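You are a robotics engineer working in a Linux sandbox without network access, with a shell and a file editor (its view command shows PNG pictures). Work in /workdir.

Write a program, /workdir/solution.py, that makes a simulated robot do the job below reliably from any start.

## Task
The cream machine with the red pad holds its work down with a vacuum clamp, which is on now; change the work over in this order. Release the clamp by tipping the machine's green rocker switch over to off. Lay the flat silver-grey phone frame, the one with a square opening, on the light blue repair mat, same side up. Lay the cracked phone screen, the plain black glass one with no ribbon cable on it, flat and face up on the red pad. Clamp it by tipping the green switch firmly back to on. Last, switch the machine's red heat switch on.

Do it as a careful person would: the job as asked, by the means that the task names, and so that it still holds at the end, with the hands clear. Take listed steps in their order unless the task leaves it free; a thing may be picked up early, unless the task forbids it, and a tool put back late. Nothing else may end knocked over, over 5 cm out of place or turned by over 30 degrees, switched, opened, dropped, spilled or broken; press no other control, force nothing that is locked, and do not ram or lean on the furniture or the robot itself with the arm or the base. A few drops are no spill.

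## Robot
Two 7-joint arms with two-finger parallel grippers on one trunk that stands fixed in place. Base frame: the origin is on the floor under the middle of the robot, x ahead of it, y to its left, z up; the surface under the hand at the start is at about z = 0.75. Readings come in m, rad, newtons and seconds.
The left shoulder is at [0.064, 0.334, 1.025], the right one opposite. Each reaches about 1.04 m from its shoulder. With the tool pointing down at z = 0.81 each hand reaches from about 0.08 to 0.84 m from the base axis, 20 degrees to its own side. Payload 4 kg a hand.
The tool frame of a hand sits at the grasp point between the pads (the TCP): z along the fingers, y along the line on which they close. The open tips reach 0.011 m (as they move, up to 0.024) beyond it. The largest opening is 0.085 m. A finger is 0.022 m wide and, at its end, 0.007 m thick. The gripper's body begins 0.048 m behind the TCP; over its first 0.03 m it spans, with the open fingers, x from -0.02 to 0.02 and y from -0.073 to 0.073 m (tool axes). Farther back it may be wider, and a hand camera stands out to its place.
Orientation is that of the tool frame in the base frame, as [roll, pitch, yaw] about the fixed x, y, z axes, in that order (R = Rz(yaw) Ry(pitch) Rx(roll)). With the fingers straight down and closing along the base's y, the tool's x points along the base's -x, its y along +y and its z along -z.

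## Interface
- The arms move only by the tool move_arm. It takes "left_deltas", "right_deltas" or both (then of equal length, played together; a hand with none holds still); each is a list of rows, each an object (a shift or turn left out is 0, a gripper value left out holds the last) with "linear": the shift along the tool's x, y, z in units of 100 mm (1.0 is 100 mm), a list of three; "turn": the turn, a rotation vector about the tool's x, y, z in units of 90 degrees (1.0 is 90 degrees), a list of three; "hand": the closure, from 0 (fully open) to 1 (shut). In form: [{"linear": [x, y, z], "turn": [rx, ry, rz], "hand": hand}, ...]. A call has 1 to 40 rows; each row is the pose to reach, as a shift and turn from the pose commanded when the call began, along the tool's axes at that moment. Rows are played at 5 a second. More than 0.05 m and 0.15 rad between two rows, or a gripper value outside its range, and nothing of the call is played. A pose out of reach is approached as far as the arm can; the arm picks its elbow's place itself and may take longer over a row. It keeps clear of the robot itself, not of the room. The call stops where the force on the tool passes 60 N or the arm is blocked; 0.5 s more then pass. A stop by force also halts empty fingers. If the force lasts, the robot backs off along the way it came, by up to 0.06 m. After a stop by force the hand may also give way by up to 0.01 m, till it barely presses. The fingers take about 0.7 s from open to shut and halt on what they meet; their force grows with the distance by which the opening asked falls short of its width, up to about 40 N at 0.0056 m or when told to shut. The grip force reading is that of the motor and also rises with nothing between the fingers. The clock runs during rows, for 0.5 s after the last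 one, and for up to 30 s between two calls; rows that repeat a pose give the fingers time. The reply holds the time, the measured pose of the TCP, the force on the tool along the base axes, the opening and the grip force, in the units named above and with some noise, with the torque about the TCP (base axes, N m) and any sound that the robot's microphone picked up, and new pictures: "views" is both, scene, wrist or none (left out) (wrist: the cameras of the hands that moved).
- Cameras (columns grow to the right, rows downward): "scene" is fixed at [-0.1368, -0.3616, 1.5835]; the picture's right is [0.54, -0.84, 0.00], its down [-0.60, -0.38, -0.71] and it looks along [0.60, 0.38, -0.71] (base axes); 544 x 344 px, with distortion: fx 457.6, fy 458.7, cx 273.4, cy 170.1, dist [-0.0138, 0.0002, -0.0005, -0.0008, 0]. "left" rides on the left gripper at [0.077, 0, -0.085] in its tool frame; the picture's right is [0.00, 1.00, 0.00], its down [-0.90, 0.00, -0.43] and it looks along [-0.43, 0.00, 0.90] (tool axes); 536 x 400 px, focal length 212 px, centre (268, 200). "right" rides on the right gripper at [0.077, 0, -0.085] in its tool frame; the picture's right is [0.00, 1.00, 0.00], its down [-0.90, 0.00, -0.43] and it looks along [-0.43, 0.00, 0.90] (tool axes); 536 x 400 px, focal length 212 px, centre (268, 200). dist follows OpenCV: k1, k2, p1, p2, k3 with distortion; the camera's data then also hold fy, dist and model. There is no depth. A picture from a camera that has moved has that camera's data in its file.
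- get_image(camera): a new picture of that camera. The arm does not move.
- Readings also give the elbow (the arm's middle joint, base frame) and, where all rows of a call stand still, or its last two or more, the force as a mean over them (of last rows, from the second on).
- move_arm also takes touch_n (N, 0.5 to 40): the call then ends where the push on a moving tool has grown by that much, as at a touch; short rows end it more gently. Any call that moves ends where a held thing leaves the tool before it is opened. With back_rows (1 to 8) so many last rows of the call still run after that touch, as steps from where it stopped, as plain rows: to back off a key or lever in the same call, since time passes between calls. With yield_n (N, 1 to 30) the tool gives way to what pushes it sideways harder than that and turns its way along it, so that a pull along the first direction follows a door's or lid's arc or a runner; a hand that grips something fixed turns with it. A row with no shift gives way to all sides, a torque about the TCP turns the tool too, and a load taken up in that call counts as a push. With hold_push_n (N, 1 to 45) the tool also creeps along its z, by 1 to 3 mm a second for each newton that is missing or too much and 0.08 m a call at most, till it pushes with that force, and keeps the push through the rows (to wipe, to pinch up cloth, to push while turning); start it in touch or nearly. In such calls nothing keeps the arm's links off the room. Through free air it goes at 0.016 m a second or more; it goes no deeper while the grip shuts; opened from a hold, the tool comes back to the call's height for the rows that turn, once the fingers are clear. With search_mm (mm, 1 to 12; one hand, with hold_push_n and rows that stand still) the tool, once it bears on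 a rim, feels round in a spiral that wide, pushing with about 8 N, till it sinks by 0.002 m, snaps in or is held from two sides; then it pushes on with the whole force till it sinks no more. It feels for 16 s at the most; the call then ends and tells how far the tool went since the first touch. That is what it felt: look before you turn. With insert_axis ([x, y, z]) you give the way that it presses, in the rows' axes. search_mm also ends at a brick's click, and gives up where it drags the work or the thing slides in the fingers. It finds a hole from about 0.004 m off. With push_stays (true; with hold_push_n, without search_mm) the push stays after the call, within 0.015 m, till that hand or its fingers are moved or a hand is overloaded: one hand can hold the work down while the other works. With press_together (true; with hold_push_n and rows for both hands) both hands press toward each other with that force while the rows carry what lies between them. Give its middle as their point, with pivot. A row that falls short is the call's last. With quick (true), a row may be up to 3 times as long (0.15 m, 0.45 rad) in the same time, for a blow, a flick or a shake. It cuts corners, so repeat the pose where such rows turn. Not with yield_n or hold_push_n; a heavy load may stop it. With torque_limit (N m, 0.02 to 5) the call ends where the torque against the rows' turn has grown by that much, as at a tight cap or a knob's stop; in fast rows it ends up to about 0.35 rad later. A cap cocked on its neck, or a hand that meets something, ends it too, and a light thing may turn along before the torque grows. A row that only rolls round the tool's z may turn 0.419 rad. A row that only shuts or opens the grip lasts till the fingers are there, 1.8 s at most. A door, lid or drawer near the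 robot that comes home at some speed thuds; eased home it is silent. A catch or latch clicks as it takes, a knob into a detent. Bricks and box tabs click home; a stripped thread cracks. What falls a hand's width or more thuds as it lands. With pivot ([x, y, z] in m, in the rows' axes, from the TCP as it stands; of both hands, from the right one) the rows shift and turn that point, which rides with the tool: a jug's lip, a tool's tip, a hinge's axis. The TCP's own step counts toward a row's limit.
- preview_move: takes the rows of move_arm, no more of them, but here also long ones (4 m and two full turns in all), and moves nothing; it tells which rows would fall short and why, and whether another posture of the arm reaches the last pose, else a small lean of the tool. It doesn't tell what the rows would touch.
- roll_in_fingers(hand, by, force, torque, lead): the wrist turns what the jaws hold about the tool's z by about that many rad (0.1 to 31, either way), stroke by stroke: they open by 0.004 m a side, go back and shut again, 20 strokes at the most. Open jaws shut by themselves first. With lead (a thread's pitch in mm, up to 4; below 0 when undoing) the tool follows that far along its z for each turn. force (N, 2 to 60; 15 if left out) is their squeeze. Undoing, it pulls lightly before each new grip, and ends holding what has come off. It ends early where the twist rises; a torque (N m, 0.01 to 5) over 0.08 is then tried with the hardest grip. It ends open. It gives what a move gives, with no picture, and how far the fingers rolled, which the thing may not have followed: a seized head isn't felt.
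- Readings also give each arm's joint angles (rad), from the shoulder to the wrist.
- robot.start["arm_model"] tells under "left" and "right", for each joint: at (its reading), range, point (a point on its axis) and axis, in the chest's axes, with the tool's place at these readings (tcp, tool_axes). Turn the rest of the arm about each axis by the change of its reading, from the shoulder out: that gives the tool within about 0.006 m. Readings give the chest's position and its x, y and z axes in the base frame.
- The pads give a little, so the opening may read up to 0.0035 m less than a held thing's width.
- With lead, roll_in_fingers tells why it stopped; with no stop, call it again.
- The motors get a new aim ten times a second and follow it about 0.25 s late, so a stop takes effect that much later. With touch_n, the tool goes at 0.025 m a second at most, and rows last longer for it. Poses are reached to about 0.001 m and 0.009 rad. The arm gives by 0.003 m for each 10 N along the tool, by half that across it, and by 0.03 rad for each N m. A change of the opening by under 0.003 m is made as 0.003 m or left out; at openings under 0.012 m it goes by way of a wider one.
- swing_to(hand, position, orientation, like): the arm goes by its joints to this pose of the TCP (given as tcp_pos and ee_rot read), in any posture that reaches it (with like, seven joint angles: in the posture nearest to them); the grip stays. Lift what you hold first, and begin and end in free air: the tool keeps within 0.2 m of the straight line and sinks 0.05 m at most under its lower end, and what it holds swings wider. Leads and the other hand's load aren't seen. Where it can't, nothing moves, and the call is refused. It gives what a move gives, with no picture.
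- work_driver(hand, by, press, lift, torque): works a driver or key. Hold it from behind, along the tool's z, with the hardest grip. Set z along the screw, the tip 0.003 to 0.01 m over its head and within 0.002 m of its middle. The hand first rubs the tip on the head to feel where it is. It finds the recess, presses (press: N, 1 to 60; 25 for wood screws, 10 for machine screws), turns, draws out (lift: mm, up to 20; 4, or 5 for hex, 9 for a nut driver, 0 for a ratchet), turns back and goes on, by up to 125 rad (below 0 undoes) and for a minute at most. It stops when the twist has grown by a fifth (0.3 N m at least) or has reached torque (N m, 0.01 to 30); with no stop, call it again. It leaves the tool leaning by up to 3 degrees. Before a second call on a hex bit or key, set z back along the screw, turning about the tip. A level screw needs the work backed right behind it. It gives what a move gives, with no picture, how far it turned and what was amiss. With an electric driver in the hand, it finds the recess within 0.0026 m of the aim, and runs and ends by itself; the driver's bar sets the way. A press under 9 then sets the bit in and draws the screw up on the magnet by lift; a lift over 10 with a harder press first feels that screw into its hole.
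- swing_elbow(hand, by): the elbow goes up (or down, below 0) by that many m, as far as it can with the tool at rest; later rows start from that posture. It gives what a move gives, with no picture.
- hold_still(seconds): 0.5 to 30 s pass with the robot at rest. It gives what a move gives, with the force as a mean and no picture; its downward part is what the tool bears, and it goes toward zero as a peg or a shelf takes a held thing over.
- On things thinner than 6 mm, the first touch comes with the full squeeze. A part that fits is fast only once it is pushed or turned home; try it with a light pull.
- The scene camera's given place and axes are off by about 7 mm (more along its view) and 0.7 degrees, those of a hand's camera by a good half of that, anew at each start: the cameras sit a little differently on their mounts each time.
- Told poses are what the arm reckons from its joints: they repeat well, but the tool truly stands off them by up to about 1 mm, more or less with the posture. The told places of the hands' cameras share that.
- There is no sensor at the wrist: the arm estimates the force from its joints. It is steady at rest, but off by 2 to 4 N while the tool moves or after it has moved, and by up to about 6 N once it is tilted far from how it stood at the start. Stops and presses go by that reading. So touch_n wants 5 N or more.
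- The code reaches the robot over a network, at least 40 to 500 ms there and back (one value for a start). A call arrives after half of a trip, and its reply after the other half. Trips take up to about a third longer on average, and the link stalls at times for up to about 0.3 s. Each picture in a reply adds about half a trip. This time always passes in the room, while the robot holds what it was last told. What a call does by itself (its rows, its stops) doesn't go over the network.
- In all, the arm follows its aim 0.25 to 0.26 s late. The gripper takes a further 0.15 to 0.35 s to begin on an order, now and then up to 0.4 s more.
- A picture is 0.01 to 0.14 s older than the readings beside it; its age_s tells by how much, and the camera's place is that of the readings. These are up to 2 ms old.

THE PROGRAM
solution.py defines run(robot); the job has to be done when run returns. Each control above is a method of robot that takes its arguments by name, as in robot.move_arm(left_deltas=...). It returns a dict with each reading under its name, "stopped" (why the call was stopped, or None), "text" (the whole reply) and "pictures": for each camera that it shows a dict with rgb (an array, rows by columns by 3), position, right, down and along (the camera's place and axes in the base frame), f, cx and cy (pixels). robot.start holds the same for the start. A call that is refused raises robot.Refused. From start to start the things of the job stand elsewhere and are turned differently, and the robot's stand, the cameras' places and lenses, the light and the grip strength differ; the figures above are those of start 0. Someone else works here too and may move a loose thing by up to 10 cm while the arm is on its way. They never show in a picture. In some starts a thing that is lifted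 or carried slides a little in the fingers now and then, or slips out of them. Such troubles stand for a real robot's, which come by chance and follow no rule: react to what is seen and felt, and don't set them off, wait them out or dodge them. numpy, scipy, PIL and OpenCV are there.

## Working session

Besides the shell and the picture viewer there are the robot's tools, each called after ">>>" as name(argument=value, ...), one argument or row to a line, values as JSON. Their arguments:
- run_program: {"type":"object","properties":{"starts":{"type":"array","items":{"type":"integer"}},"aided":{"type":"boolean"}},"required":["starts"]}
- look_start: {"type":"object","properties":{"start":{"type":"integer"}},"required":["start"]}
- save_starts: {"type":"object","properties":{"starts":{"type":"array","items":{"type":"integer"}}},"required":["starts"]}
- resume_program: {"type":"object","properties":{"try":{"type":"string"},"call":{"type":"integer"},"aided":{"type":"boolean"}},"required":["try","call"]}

Start 0 reads:
clock: 0.0
left_tcp_pos: [0.3707, 0.0652, 1.1679]
left_ee_rot: [-3.141, 0.0, -3.141]
left_contact_force: [0.0, 0.0, 0.0]
left_torque: [0.0, 0.0, 0.0]
left_width: 0.0851
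left_grip_force: 0.0
left_joint angles: [0.749, 0.23, 0.063, 1.203, -0.014, 1.709, 2.452]
left_elbow: [0.1341, 0.268, 1.434]
right_tcp_pos: [0.3842, -0.2532, 1.153]
right_ee_rot: [-3.142, 0.002, 3.14]
right_contact_force: [0.0, 0.0, 0.0]
right_torque: [0.0, 0.0, 0.0]
right_width: 0.0851
right_grip_force: 0.1
right_joint angles: [2.22, -0.55, 1.243, 1.497, 0.534, 1.803, 2.246]
right_elbow: [0.1979, -0.4951, 1.387]
chest position: [-0.0002, -0.0001, 1.0248]
chest axes: [[1.0, -0.0002, 0.0], [0.0002, 1.0, 0.0], [0.0, 0.0, 1.0]]
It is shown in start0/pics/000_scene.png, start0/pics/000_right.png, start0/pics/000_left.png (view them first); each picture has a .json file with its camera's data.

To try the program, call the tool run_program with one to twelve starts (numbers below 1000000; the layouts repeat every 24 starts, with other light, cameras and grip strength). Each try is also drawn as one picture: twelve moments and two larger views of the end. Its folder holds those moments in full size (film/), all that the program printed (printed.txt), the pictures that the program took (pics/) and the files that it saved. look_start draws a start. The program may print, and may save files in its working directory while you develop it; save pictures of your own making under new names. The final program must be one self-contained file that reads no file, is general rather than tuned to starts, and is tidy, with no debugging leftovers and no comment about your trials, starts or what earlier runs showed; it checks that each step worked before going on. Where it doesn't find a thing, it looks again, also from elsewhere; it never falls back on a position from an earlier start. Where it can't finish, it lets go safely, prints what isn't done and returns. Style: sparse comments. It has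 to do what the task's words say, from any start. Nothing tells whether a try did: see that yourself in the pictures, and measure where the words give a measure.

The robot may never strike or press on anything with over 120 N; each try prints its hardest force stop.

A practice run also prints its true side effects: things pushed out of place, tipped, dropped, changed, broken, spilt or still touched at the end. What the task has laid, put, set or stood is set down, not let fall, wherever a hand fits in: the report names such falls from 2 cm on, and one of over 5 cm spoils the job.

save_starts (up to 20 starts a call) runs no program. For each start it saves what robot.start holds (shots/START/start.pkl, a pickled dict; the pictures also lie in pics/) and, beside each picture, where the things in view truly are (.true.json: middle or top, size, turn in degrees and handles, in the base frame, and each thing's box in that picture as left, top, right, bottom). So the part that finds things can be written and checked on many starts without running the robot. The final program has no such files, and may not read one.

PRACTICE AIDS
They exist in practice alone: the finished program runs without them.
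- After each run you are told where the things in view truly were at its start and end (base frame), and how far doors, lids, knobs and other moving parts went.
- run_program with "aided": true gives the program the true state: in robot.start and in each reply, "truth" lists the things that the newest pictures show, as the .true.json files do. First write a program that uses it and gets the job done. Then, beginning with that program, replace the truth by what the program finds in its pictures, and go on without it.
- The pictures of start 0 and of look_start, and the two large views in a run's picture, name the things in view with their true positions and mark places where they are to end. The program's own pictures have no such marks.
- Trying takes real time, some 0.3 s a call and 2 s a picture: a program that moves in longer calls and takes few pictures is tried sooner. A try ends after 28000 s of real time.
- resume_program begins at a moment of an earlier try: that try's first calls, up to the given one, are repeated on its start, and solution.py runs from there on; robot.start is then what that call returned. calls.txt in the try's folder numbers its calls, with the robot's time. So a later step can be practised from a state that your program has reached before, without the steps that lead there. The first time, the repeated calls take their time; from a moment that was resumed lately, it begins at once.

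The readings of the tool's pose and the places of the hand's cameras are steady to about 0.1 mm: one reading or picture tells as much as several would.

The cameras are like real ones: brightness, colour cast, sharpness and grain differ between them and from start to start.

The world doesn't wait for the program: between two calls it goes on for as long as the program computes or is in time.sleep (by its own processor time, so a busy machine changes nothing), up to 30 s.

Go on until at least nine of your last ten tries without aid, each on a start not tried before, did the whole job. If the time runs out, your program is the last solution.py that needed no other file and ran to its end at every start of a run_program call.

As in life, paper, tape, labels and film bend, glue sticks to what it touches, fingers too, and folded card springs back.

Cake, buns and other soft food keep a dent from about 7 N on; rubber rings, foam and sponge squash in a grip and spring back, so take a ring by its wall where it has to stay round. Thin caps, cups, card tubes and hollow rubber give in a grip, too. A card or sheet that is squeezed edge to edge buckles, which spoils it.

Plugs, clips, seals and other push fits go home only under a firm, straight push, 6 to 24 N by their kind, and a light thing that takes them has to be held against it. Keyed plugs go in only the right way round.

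```bash
cd /workdir; ls -laR . | head -50; cat start0/pics/*.json; nproc; python3 -c "import cv2, scipy, numpy; print(cv2.__version__, scipy.__version__, numpy.__version__)"
```

```text
.:
total 16
drwxr-xr-x  4 agent agent 4096 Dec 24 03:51 .
drwxr-xr-x 22 root  root  4096 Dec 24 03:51 ..
drwxr-xr-x  2 agent agent 4096 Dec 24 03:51 pics
drwxr-xr-x  3 agent agent 4096 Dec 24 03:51 start0

./pics:
total 8
drwxr-xr-x 2 agent agent 4096 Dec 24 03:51 .
drwxr-xr-x 4 agent agent 4096 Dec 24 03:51 ..

./start0:
total 12
drwxr-xr-x 3 agent agent 4096 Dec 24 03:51 .
drwxr-xr-x 4 agent agent 4096 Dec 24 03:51 ..
drwxr-xr-x 2 agent agent 4096 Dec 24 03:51 pics

./start0/pics:
total 988
drwxr-xr-x 2 agent agent   4096 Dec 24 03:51 .
drwxr-xr-x 3 agent agent   4096 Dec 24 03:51 ..
-rw-r--r-- 1 agent agent    196 Jan  1  1970 000_left.json
-rw-r--r-- 1 agent agent 340689 Jan  1  1970 000_left.png
-rw-r--r-- 1 agent agent    191 Jan  1  1970 000_right.json
-rw-r--r-- 1 agent agent 356134 Jan  1  1970 000_right.png
-rw-r--r-- 1 agent agent    278 Jan  1  1970 000_scene.json
-rw-r--r-- 1 agent agent 290535 Jan  1  1970 000_scene.png
{"position": [0.2938, 0.0656, 1.2525], "right": [0.0011, 1.0, 0.0004], "down": [0.9022, -0.0012, 0.4314], "along": [0.4314, -0.0001, -0.9022], "f": 211.9, "cx": 268.0, "cy": 200.0, "age_s": 0.102}{"position": [0.3078, -0.253, 1.2368], "right": [0.0018, 1.0, 0.001], "down": [0.9018, -0.002, 0.432], "along": [0.432, 0.0001, -0.9018], "f": 211.9, "cx": 268.0, "cy": 200.0, "age_s": 0.082}{"position": [-0.1368, -0.3616, 1.5835], "right": [0.5363, -0.844, 0.0], "down": [-0.5961, -0.3787, -0.708], "along": [0.5976, 0.3797, -0.7062], "f": 457.6, "cx": 273.4, "cy": 170.1, "fy": 458.7, "dist": [-0.0138, 0.0002, -0.0005, -0.0008, 0], "model": "radial", "age_s": 0.075}2
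4.12.0 1.16.1 2.3.5
```

View /workdir/start0/pics/000_scene.png

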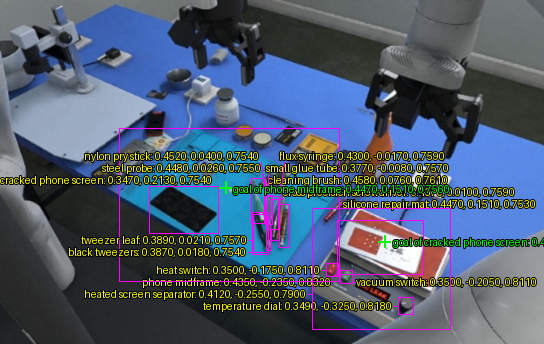

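View /workdir/start0/pics/000_right.png

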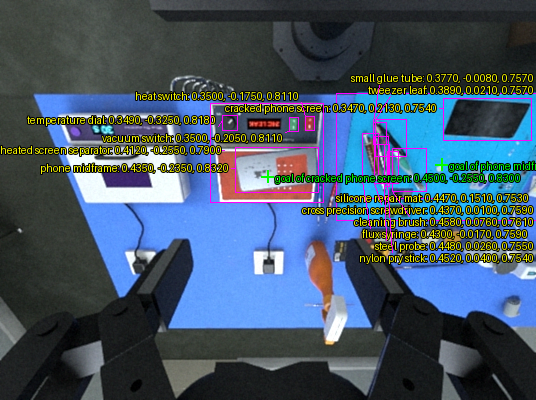

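View /workdir/start0/pics/000_left.png

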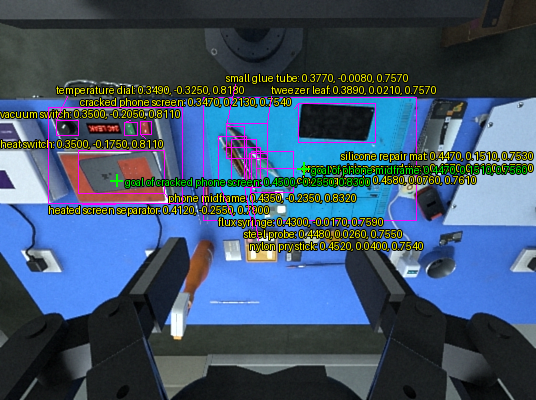

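>>> save_starts(
  starts=[0,1,2,3,4,5,6,7,8,9,10,11,12,13,14,15,16,17,18,19],
)

```text
shots/0: start.pkl, pics/000_scene.true.json, pics/000_right.true.json, pics/000_left.true.json
shots/1: start.pkl, pics/000_scene.true.json, pics/000_right.true.json, pics/000_left.true.json
shots/2: start.pkl, pics/000_scene.true.json, pics/000_right.true.json, pics/000_left.true.json
shots/3: start.pkl, pics/000_scene.true.json, pics/000_right.true.json, pics/000_left.true.json
shots/4: start.pkl, pics/000_scene.true.json, pics/000_right.true.json, pics/000_left.true.json
shots/5: start.pkl, pics/000_scene.true.json, pics/000_right.true.json, pics/000_left.true.json
shots/6: start.pkl, pics/000_scene.true.json, pics/000_right.true.json, pics/000_left.true.json
shots/7: start.pkl, pics/000_scene.true.json, pics/000_right.true.json, pics/000_left.true.json
shots/8: start.pkl, pics/000_scene.true.json, pics/000_right.true.json, pics/000_left.true.json
shots/9: start.pkl, pics/000_scene.true.json, pics/000_right.true.json, pics/000_left.true.json
shots/10: start.pkl, pics/000_scene.true.json, pics/000_right.true.json, pics/000_left.true.json
shots/11: start.pkl, pics/000_scene.true.json, pics/000_right.true.json, pics/000_left.true.json
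shots/12: start.pkl, pics/000_scene.true.json, pics/000_right.true.json, pics/000_left.true.json
shots/13: start.pkl, pics/000_scene.true.json, pics/000_right.true.json, pics/000_left.true.json
shots/14: start.pkl, pics/000_scene.true.json, pics/000_right.true.json, pics/000_left.true.json
shots/15: start.pkl, pics/000_scene.true.json, pics/000_right.true.json, pics/000_left.true.json
shots/16: start.pkl, pics/000_scene.true.json, pics/000_right.true.json, pics/000_left.true.json
shots/17: start.pkl, pics/000_scene.true.json, pics/000_right.true.json, pics/000_left.true.json
shots/18: start.pkl, pics/000_scene.true.json, pics/000_right.true.json, pics/000_left.true.json
shots/19: start.pkl, pics/000_scene.true.json, pics/000_right.true.json, pics/000_left.true.json
```

```bash
cd /workdir; ls -R shots/0; cat shots/0/pics/000_scene.true.json; echo; python3 -c "
import pickle
d=pickle.load(open('shots/0/start.pkl','rb'))
for k,v in d.items():
    if k!='pictures': print(k,':',v)
for k,v in d['pictures'].items(): print(k,{a:(b if a!='rgb' else b.shape) for a,b in v.items()})
"
```

```text
shots/0:
pics
start.pkl

shots/0/pics:
000_left.json
000_left.png
000_left.true.json
000_right.json
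000_right.png
000_right.true.json
000_scene.json
000_scene.png
000_scene.true.json
{"time_s": 0.0, "things": [{"name": "vacuum switch", "centre": [0.35, -0.205, 0.811], "handles": [[0.351, -0.205, 0.815]], "moves": "turns", "axis": [0.0, 1.0, 0.0], "pivot": [0.35, -0.205, 0.809], "now": 9.0, "shut_open": [-9.0, 9.0], "box": [340, 270, 352, 283]}, {"name": "phone midframe", "centre": [0.435, -0.235, 0.832], "size": [0.158, 0.074, 0.002], "yaw": -83.0, "tilt": 0, "foot_top_z": [0.83, 0.833], "box": [337, 220, 423, 274]}, {"name": "silicone repair mat", "centre": [0.447, 0.151, 0.753], "size": [0.45, 0.3, 0.006], "yaw": -90.0, "tilt": 0, "foot_top_z": [0.75, 0.756], "box": [119, 128, 339, 281]}, {"name": "cracked phone screen", "centre": [0.347, 0.213, 0.754], "size": [0.16, 0.074, 0.002], "yaw": -93.0, "tilt": 0, "foot_top_z": [0.753, 0.755], "box": [149, 186, 218, 233]}, {"name": "separator pad", "top": [0.45, -0.255, 0.83], "size": [0.19, 0.104], "yaw": -90.0}, {"name": "heat switch", "centre": [0.35, -0.175, 0.811], "handles": [[0.349, -0.175, 0.815]], "moves": "turns", "axis": [0.0, 1.0, 0.0], "pivot": [0.35, -0.175, 0.809], "now": -9.0, "shut_open": [-9.0, 9.0], "box": [326, 263, 338, 276]}, {"name": "temperature dial", "centre": [0.349, -0.325, 0.818], "handles": [[0.349, -0.325, 0.82]], "moves": "turns", "axis": [0.0, 0.0, -1.0], "pivot": [0.349, -0.325, 0.808], "now": 0.0, "shut_open": [0.0, 270.0], "box": [398, 297, 413, 314]}, {"name": "heated screen separator", "centre": [0.412, -0.255, 0.79], "size": [0.21, 0.195, 0.08], "yaw": -90.0, "tilt": 0, "foot_top_z": [0.75, 0.83], "box": [312, 208, 450, 329]}, {"name": "tweezer leaf", "centre": [0.389, 0.021, 0.757], "moves": "turns", "axis": [0.74, -0.67, 0.0], "pivot": [0.42, 0.054, 0.755], "now": -0.0, "shut_open":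 [0.0, 3.0], "box": [253, 214, 268, 252]}, {"name": "black tweezers", "centre": [0.387, 0.018, 0.754], "size": [0.122, 0.011, 0.002], "yaw": -132.0, "tilt": 0, "foot_top_z": [0.753, 0.755], "box": [252, 212, 268, 254]}, {"name": "cross precision screwdriver", "centre": [0.437, 0.01, 0.759], "size": [0.118, 0.013, 0.012], "yaw": 26.0, "tilt": 0, "foot_top_z": [0.753, 0.765], "box": [270, 199, 279, 240]}, {"name": "cleaning brush", "centre": [0.458, 0.076, 0.761], "size": [0.135, 0.02, 0.018], "yaw": 45.0, "tilt": 3, "foot_top_z": [0.748, 0.773], "box": [251, 178, 264, 223]}, {"name": "small glue tube", "centre": [0.377, -0.008, 0.757], "size": [0.056, 0.008, 0.007], "yaw": -142.0, "tilt": 0, "foot_top_z": [0.753, 0.76], "box": [266, 229, 271, 250]}, {"name": "flux syringe", "centre": [0.43, -0.017, 0.759], "size": [0.117, 0.013, 0.013], "yaw": 26.0, "tilt": 0, "foot_top_z": [0.753, 0.766], "box": [279, 204, 289, 247]}, {"name": "steel probe", "centre": [0.448, 0.026, 0.755], "size": [0.105, 0.004, 0.004], "yaw": 18.0, "tilt": 0, "foot_top_z": [0.752, 0.757], "box": [267, 196, 278, 229]}, {"name": "nylon pry stick", "centre": [0.452, 0.04, 0.754], "size": [0.085, 0.009, 0.003], "yaw": 26.0, "tilt": 0, "foot_top_z": [0.753, 0.756], "box": [265, 195, 272, 224]}]}
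stopped : None
text : clock: 0.0
left_tcp_pos: [0.3707, 0.0652, 1.1679]
left_ee_rot: [-3.141, 0.0, -3.141]
left_contact_force: [0.0, 0.0, 0.0]
left_torque: [0.0, 0.0, 0.0]
left_width: 0.0851
left_grip_force: 0.0
left_joint angles: [0.749, 0.23, 0.063, 1.203, -0.014, 1.709, 2.452]
left_elbow: [0.1341, 0.268, 1.434]
right_tcp_pos: [0.3842, -0.2532, 1.153]
right_ee_rot: [-3.142, 0.002, 3.14]
right_contact_force: [0.0, 0.0, 0.0]
right_torque: [0.0, 0.0, 0.0]
right_width: 0.0851
right_grip_force: 0.1
right_joint angles: [2.22, -0.55, 1.243, 1.497, 0.534, 1.803, 2.246]
right_elbow: [0.1979, -0.4951, 1.387]
chest position: [-0.0002, -0.0001, 1.0248]
chest axes: [[1.0, -0.0002, 0.0], [0.0002, 1.0, 0.0], [0.0, 0.0, 1.0]]
clock : 0.0
left_tcp_pos : [0.3707, 0.0652, 1.1679]
left_ee_rot : [-3.141, 0.0, -3.141]
left_contact_force : [0.0, 0.0, 0.0]
left_torque : [0.0, 0.0, 0.0]
left_width : 0.0851
left_grip_force : 0.0
left_joint angles : [0.749, 0.23, 0.063, 1.203, -0.014, 1.709, 2.452]
left_elbow : [0.1341, 0.268, 1.434]
right_tcp_pos : [0.3842, -0.2532, 1.153]
right_ee_rot : [-3.142, 0.002, 3.14]
right_contact_force : [0.0, 0.0, 0.0]
right_torque : [0.0, 0.0, 0.0]
right_width : 0.0851
right_grip_force : 0.1
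right_joint angles : [2.22, -0.55, 1.243, 1.497, 0.534, 1.803, 2.246]
right_elbow : [0.1979, -0.4951, 1.387]
chest position : [-0.0002, -0.0001, 1.0248]
chest axes : [[1.0, -0.0002, 0.0], [0.0002, 1.0, 0.0], [0.0, 0.0, 1.0]]
arm_model : {'left': {'at': [0.74805, 0.23056, 0.06318, 1.20271, -0.01431, 1.70885, 2.45306], 'range': [[-3.05433, 3.05433], [-2.19911, 2.19911], [-3.05433, 3.05433], [0.03491, 2.53073], [-3.05433, 3.05433], [-2.04204, 2.04204], [-3.05433, 3.05433]], 'point': [[0.06, 0.33, -0.1284], [0.0637, 0.3339, 0.0], [0.1032, 0.3059, 0.2048], [0.1344, 0.2683, 0.4095], [0.2898, 0.1322, 0.4381], [0.3707, 0.0653, 0.4527], [0.3706, 0.0652, 0.2853]], 'axis': [[0.0, 0.0, -1.0], [0.6803, 0.733, 0.0], [0.1675, -0.1554, 0.9736], [0.6339, 0.7733, 0.0144], [0.7647, -0.6295, 0.1376], [0.6355, 0.7721, 0.0002], [0.0002, 0.0001, -1.0]], 'slides': [False, False, False, False, False, False, False], 'tcp': [0.3706, 0.0652, 0.1432], 'tool_axes': [[-1.0, 0.0001, -0.0002], [0.0001, 1.0, 0.0001], [0.0002, 0.0001, -1.0]]}, 'right': {'at': [2.22076, -0.5496, 1.2418, 1.49732, 0.53355, 1.80275, 2.24554], 'range': [[-3.05433, 3.05433], [-2.19911, 2.19911], [-3.05433, 3.05433], [0.03491, 2.53073], [-3.05433, 3.05433], [-2.04204, 2.04204], [-3.05433, 3.05433]], 'point': [[0.06, -0.33, -0.1284], [0.0643, -0.3267, 0.0], [0.1359, -0.4104, 0.1794], [0.1976, -0.495, 0.3619], [0.3197, -0.3339, 0.4132], [0.384, -0.2534, 0.4377], [0.384, -0.2532, 0.2702]], 'axis': [[0.0, 0.0, 1.0], [-0.7961, -0.6052, 0.0], [-0.3161, 0.4159, -0.8527], [-0.7455, 0.4469, 0.4944], [-0.6084, -0.7593, -0.231], [-0.7803, 0.6254, -0.0005], [-0.0011, -0.0006, 1.0]], 'slides': [False, False, False, False, False, False, False], 'tcp': [0.3842, -0.2531, 0.1282], 'tool_axes': [[-1.0, 0.0008, -0.0011], [0.0008, 1.0, 0.0006], [0.0011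, 0.0006, -1.0]]}}
scene {'position': array([-0.1368, -0.3616,  1.5835]), 'right': array([ 0.5363, -0.844 ,  0.    ]), 'down': array([-0.5961, -0.3787, -0.708 ]), 'along': array([ 0.5976,  0.3797, -0.7062]), 'f': 457.6, 'cx': 273.4, 'cy': 170.1, 'fy': 458.7, 'dist': array([-0.0138,  0.0002, -0.0005, -0.0008,  0.    ]), 'model': 'radial', 'age_s': 0.075, 'rgb': (344, 544, 3)}
right {'position': array([ 0.3078, -0.253 ,  1.2368]), 'right': array([0.0018, 1.    , 0.001 ]), 'down': array([ 0.9018, -0.002 ,  0.432 ]), 'along': array([ 4.320e-01,  1.000e-04, -9.018e-01]), 'f': 211.9, 'cx': 268.0, 'cy': 200.0, 'age_s': 0.082, 'rgb': (400, 536, 3)}
left {'position': array([0.2938, 0.0656, 1.2525]), 'right': array([1.1e-03, 1.0e+00, 4.0e-04]), 'down': array([ 0.9022, -0.0012,  0.4314]), 'along': array([ 4.314e-01, -1.000e-04, -9.022e-01]), 'f': 211.9, 'cx': 268.0, 'cy': 200.0, 'age_s': 0.102, 'rgb': (400, 536, 3)}
```

>>> save_starts(
  starts=[20,21,22,23,24,25,26,27,28,29,30,31,32,33,34,35,36,37,38,39],
)

```text
shots/20: start.pkl, pics/000_scene.true.json, pics/000_right.true.json, pics/000_left.true.json
shots/21: start.pkl, pics/000_scene.true.json, pics/000_right.true.json, pics/000_left.true.json
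shots/22: start.pkl, pics/000_scene.true.json, pics/000_right.true.json, pics/000_left.true.json
shots/23: start.pkl, pics/000_scene.true.json, pics/000_right.true.json, pics/000_left.true.json
shots/24: start.pkl, pics/000_scene.true.json, pics/000_right.true.json, pics/000_left.true.json
shots/25: start.pkl, pics/000_scene.true.json, pics/000_right.true.json, pics/000_left.true.json
shots/26: start.pkl, pics/000_scene.true.json, pics/000_right.true.json, pics/000_left.true.json
shots/27: start.pkl, pics/000_scene.true.json, pics/000_right.true.json, pics/000_left.true.json
shots/28: start.pkl, pics/000_scene.true.json, pics/000_right.true.json, pics/000_left.true.json
shots/29: start.pkl, pics/000_scene.true.json, pics/000_right.true.json, pics/000_left.true.json
shots/30: start.pkl, pics/000_scene.true.json, pics/000_right.true.json, pics/000_left.true.json
shots/31: start.pkl, pics/000_scene.true.json, pics/000_right.true.json, pics/000_left.true.json
shots/32: start.pkl, pics/000_scene.true.json, pics/000_right.true.json, pics/000_left.true.json
shots/33: start.pkl, pics/000_scene.true.json, pics/000_right.true.json, pics/000_left.true.json
shots/34: start.pkl, pics/000_scene.true.json, pics/000_right.true.json, pics/000_left.true.json
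shots/35: start.pkl, pics/000_scene.true.json, pics/000_right.true.json, pics/000_left.true.json
shots/36: start.pkl, pics/000_scene.true.json, pics/000_right.true.json, pics/000_left.true.json
shots/37: start.pkl, pics/000_scene.true.json, pics/000_right.true.json, pics/000_left.true.json
shots/38: start.pkl, pics/000_scene.true.json, pics/000_right.true.json, pics/000_left.true.json
shots/39: start.pkl, pics/000_scene.true.json, pics/000_right.true.json, pics/000_left.true.json
```

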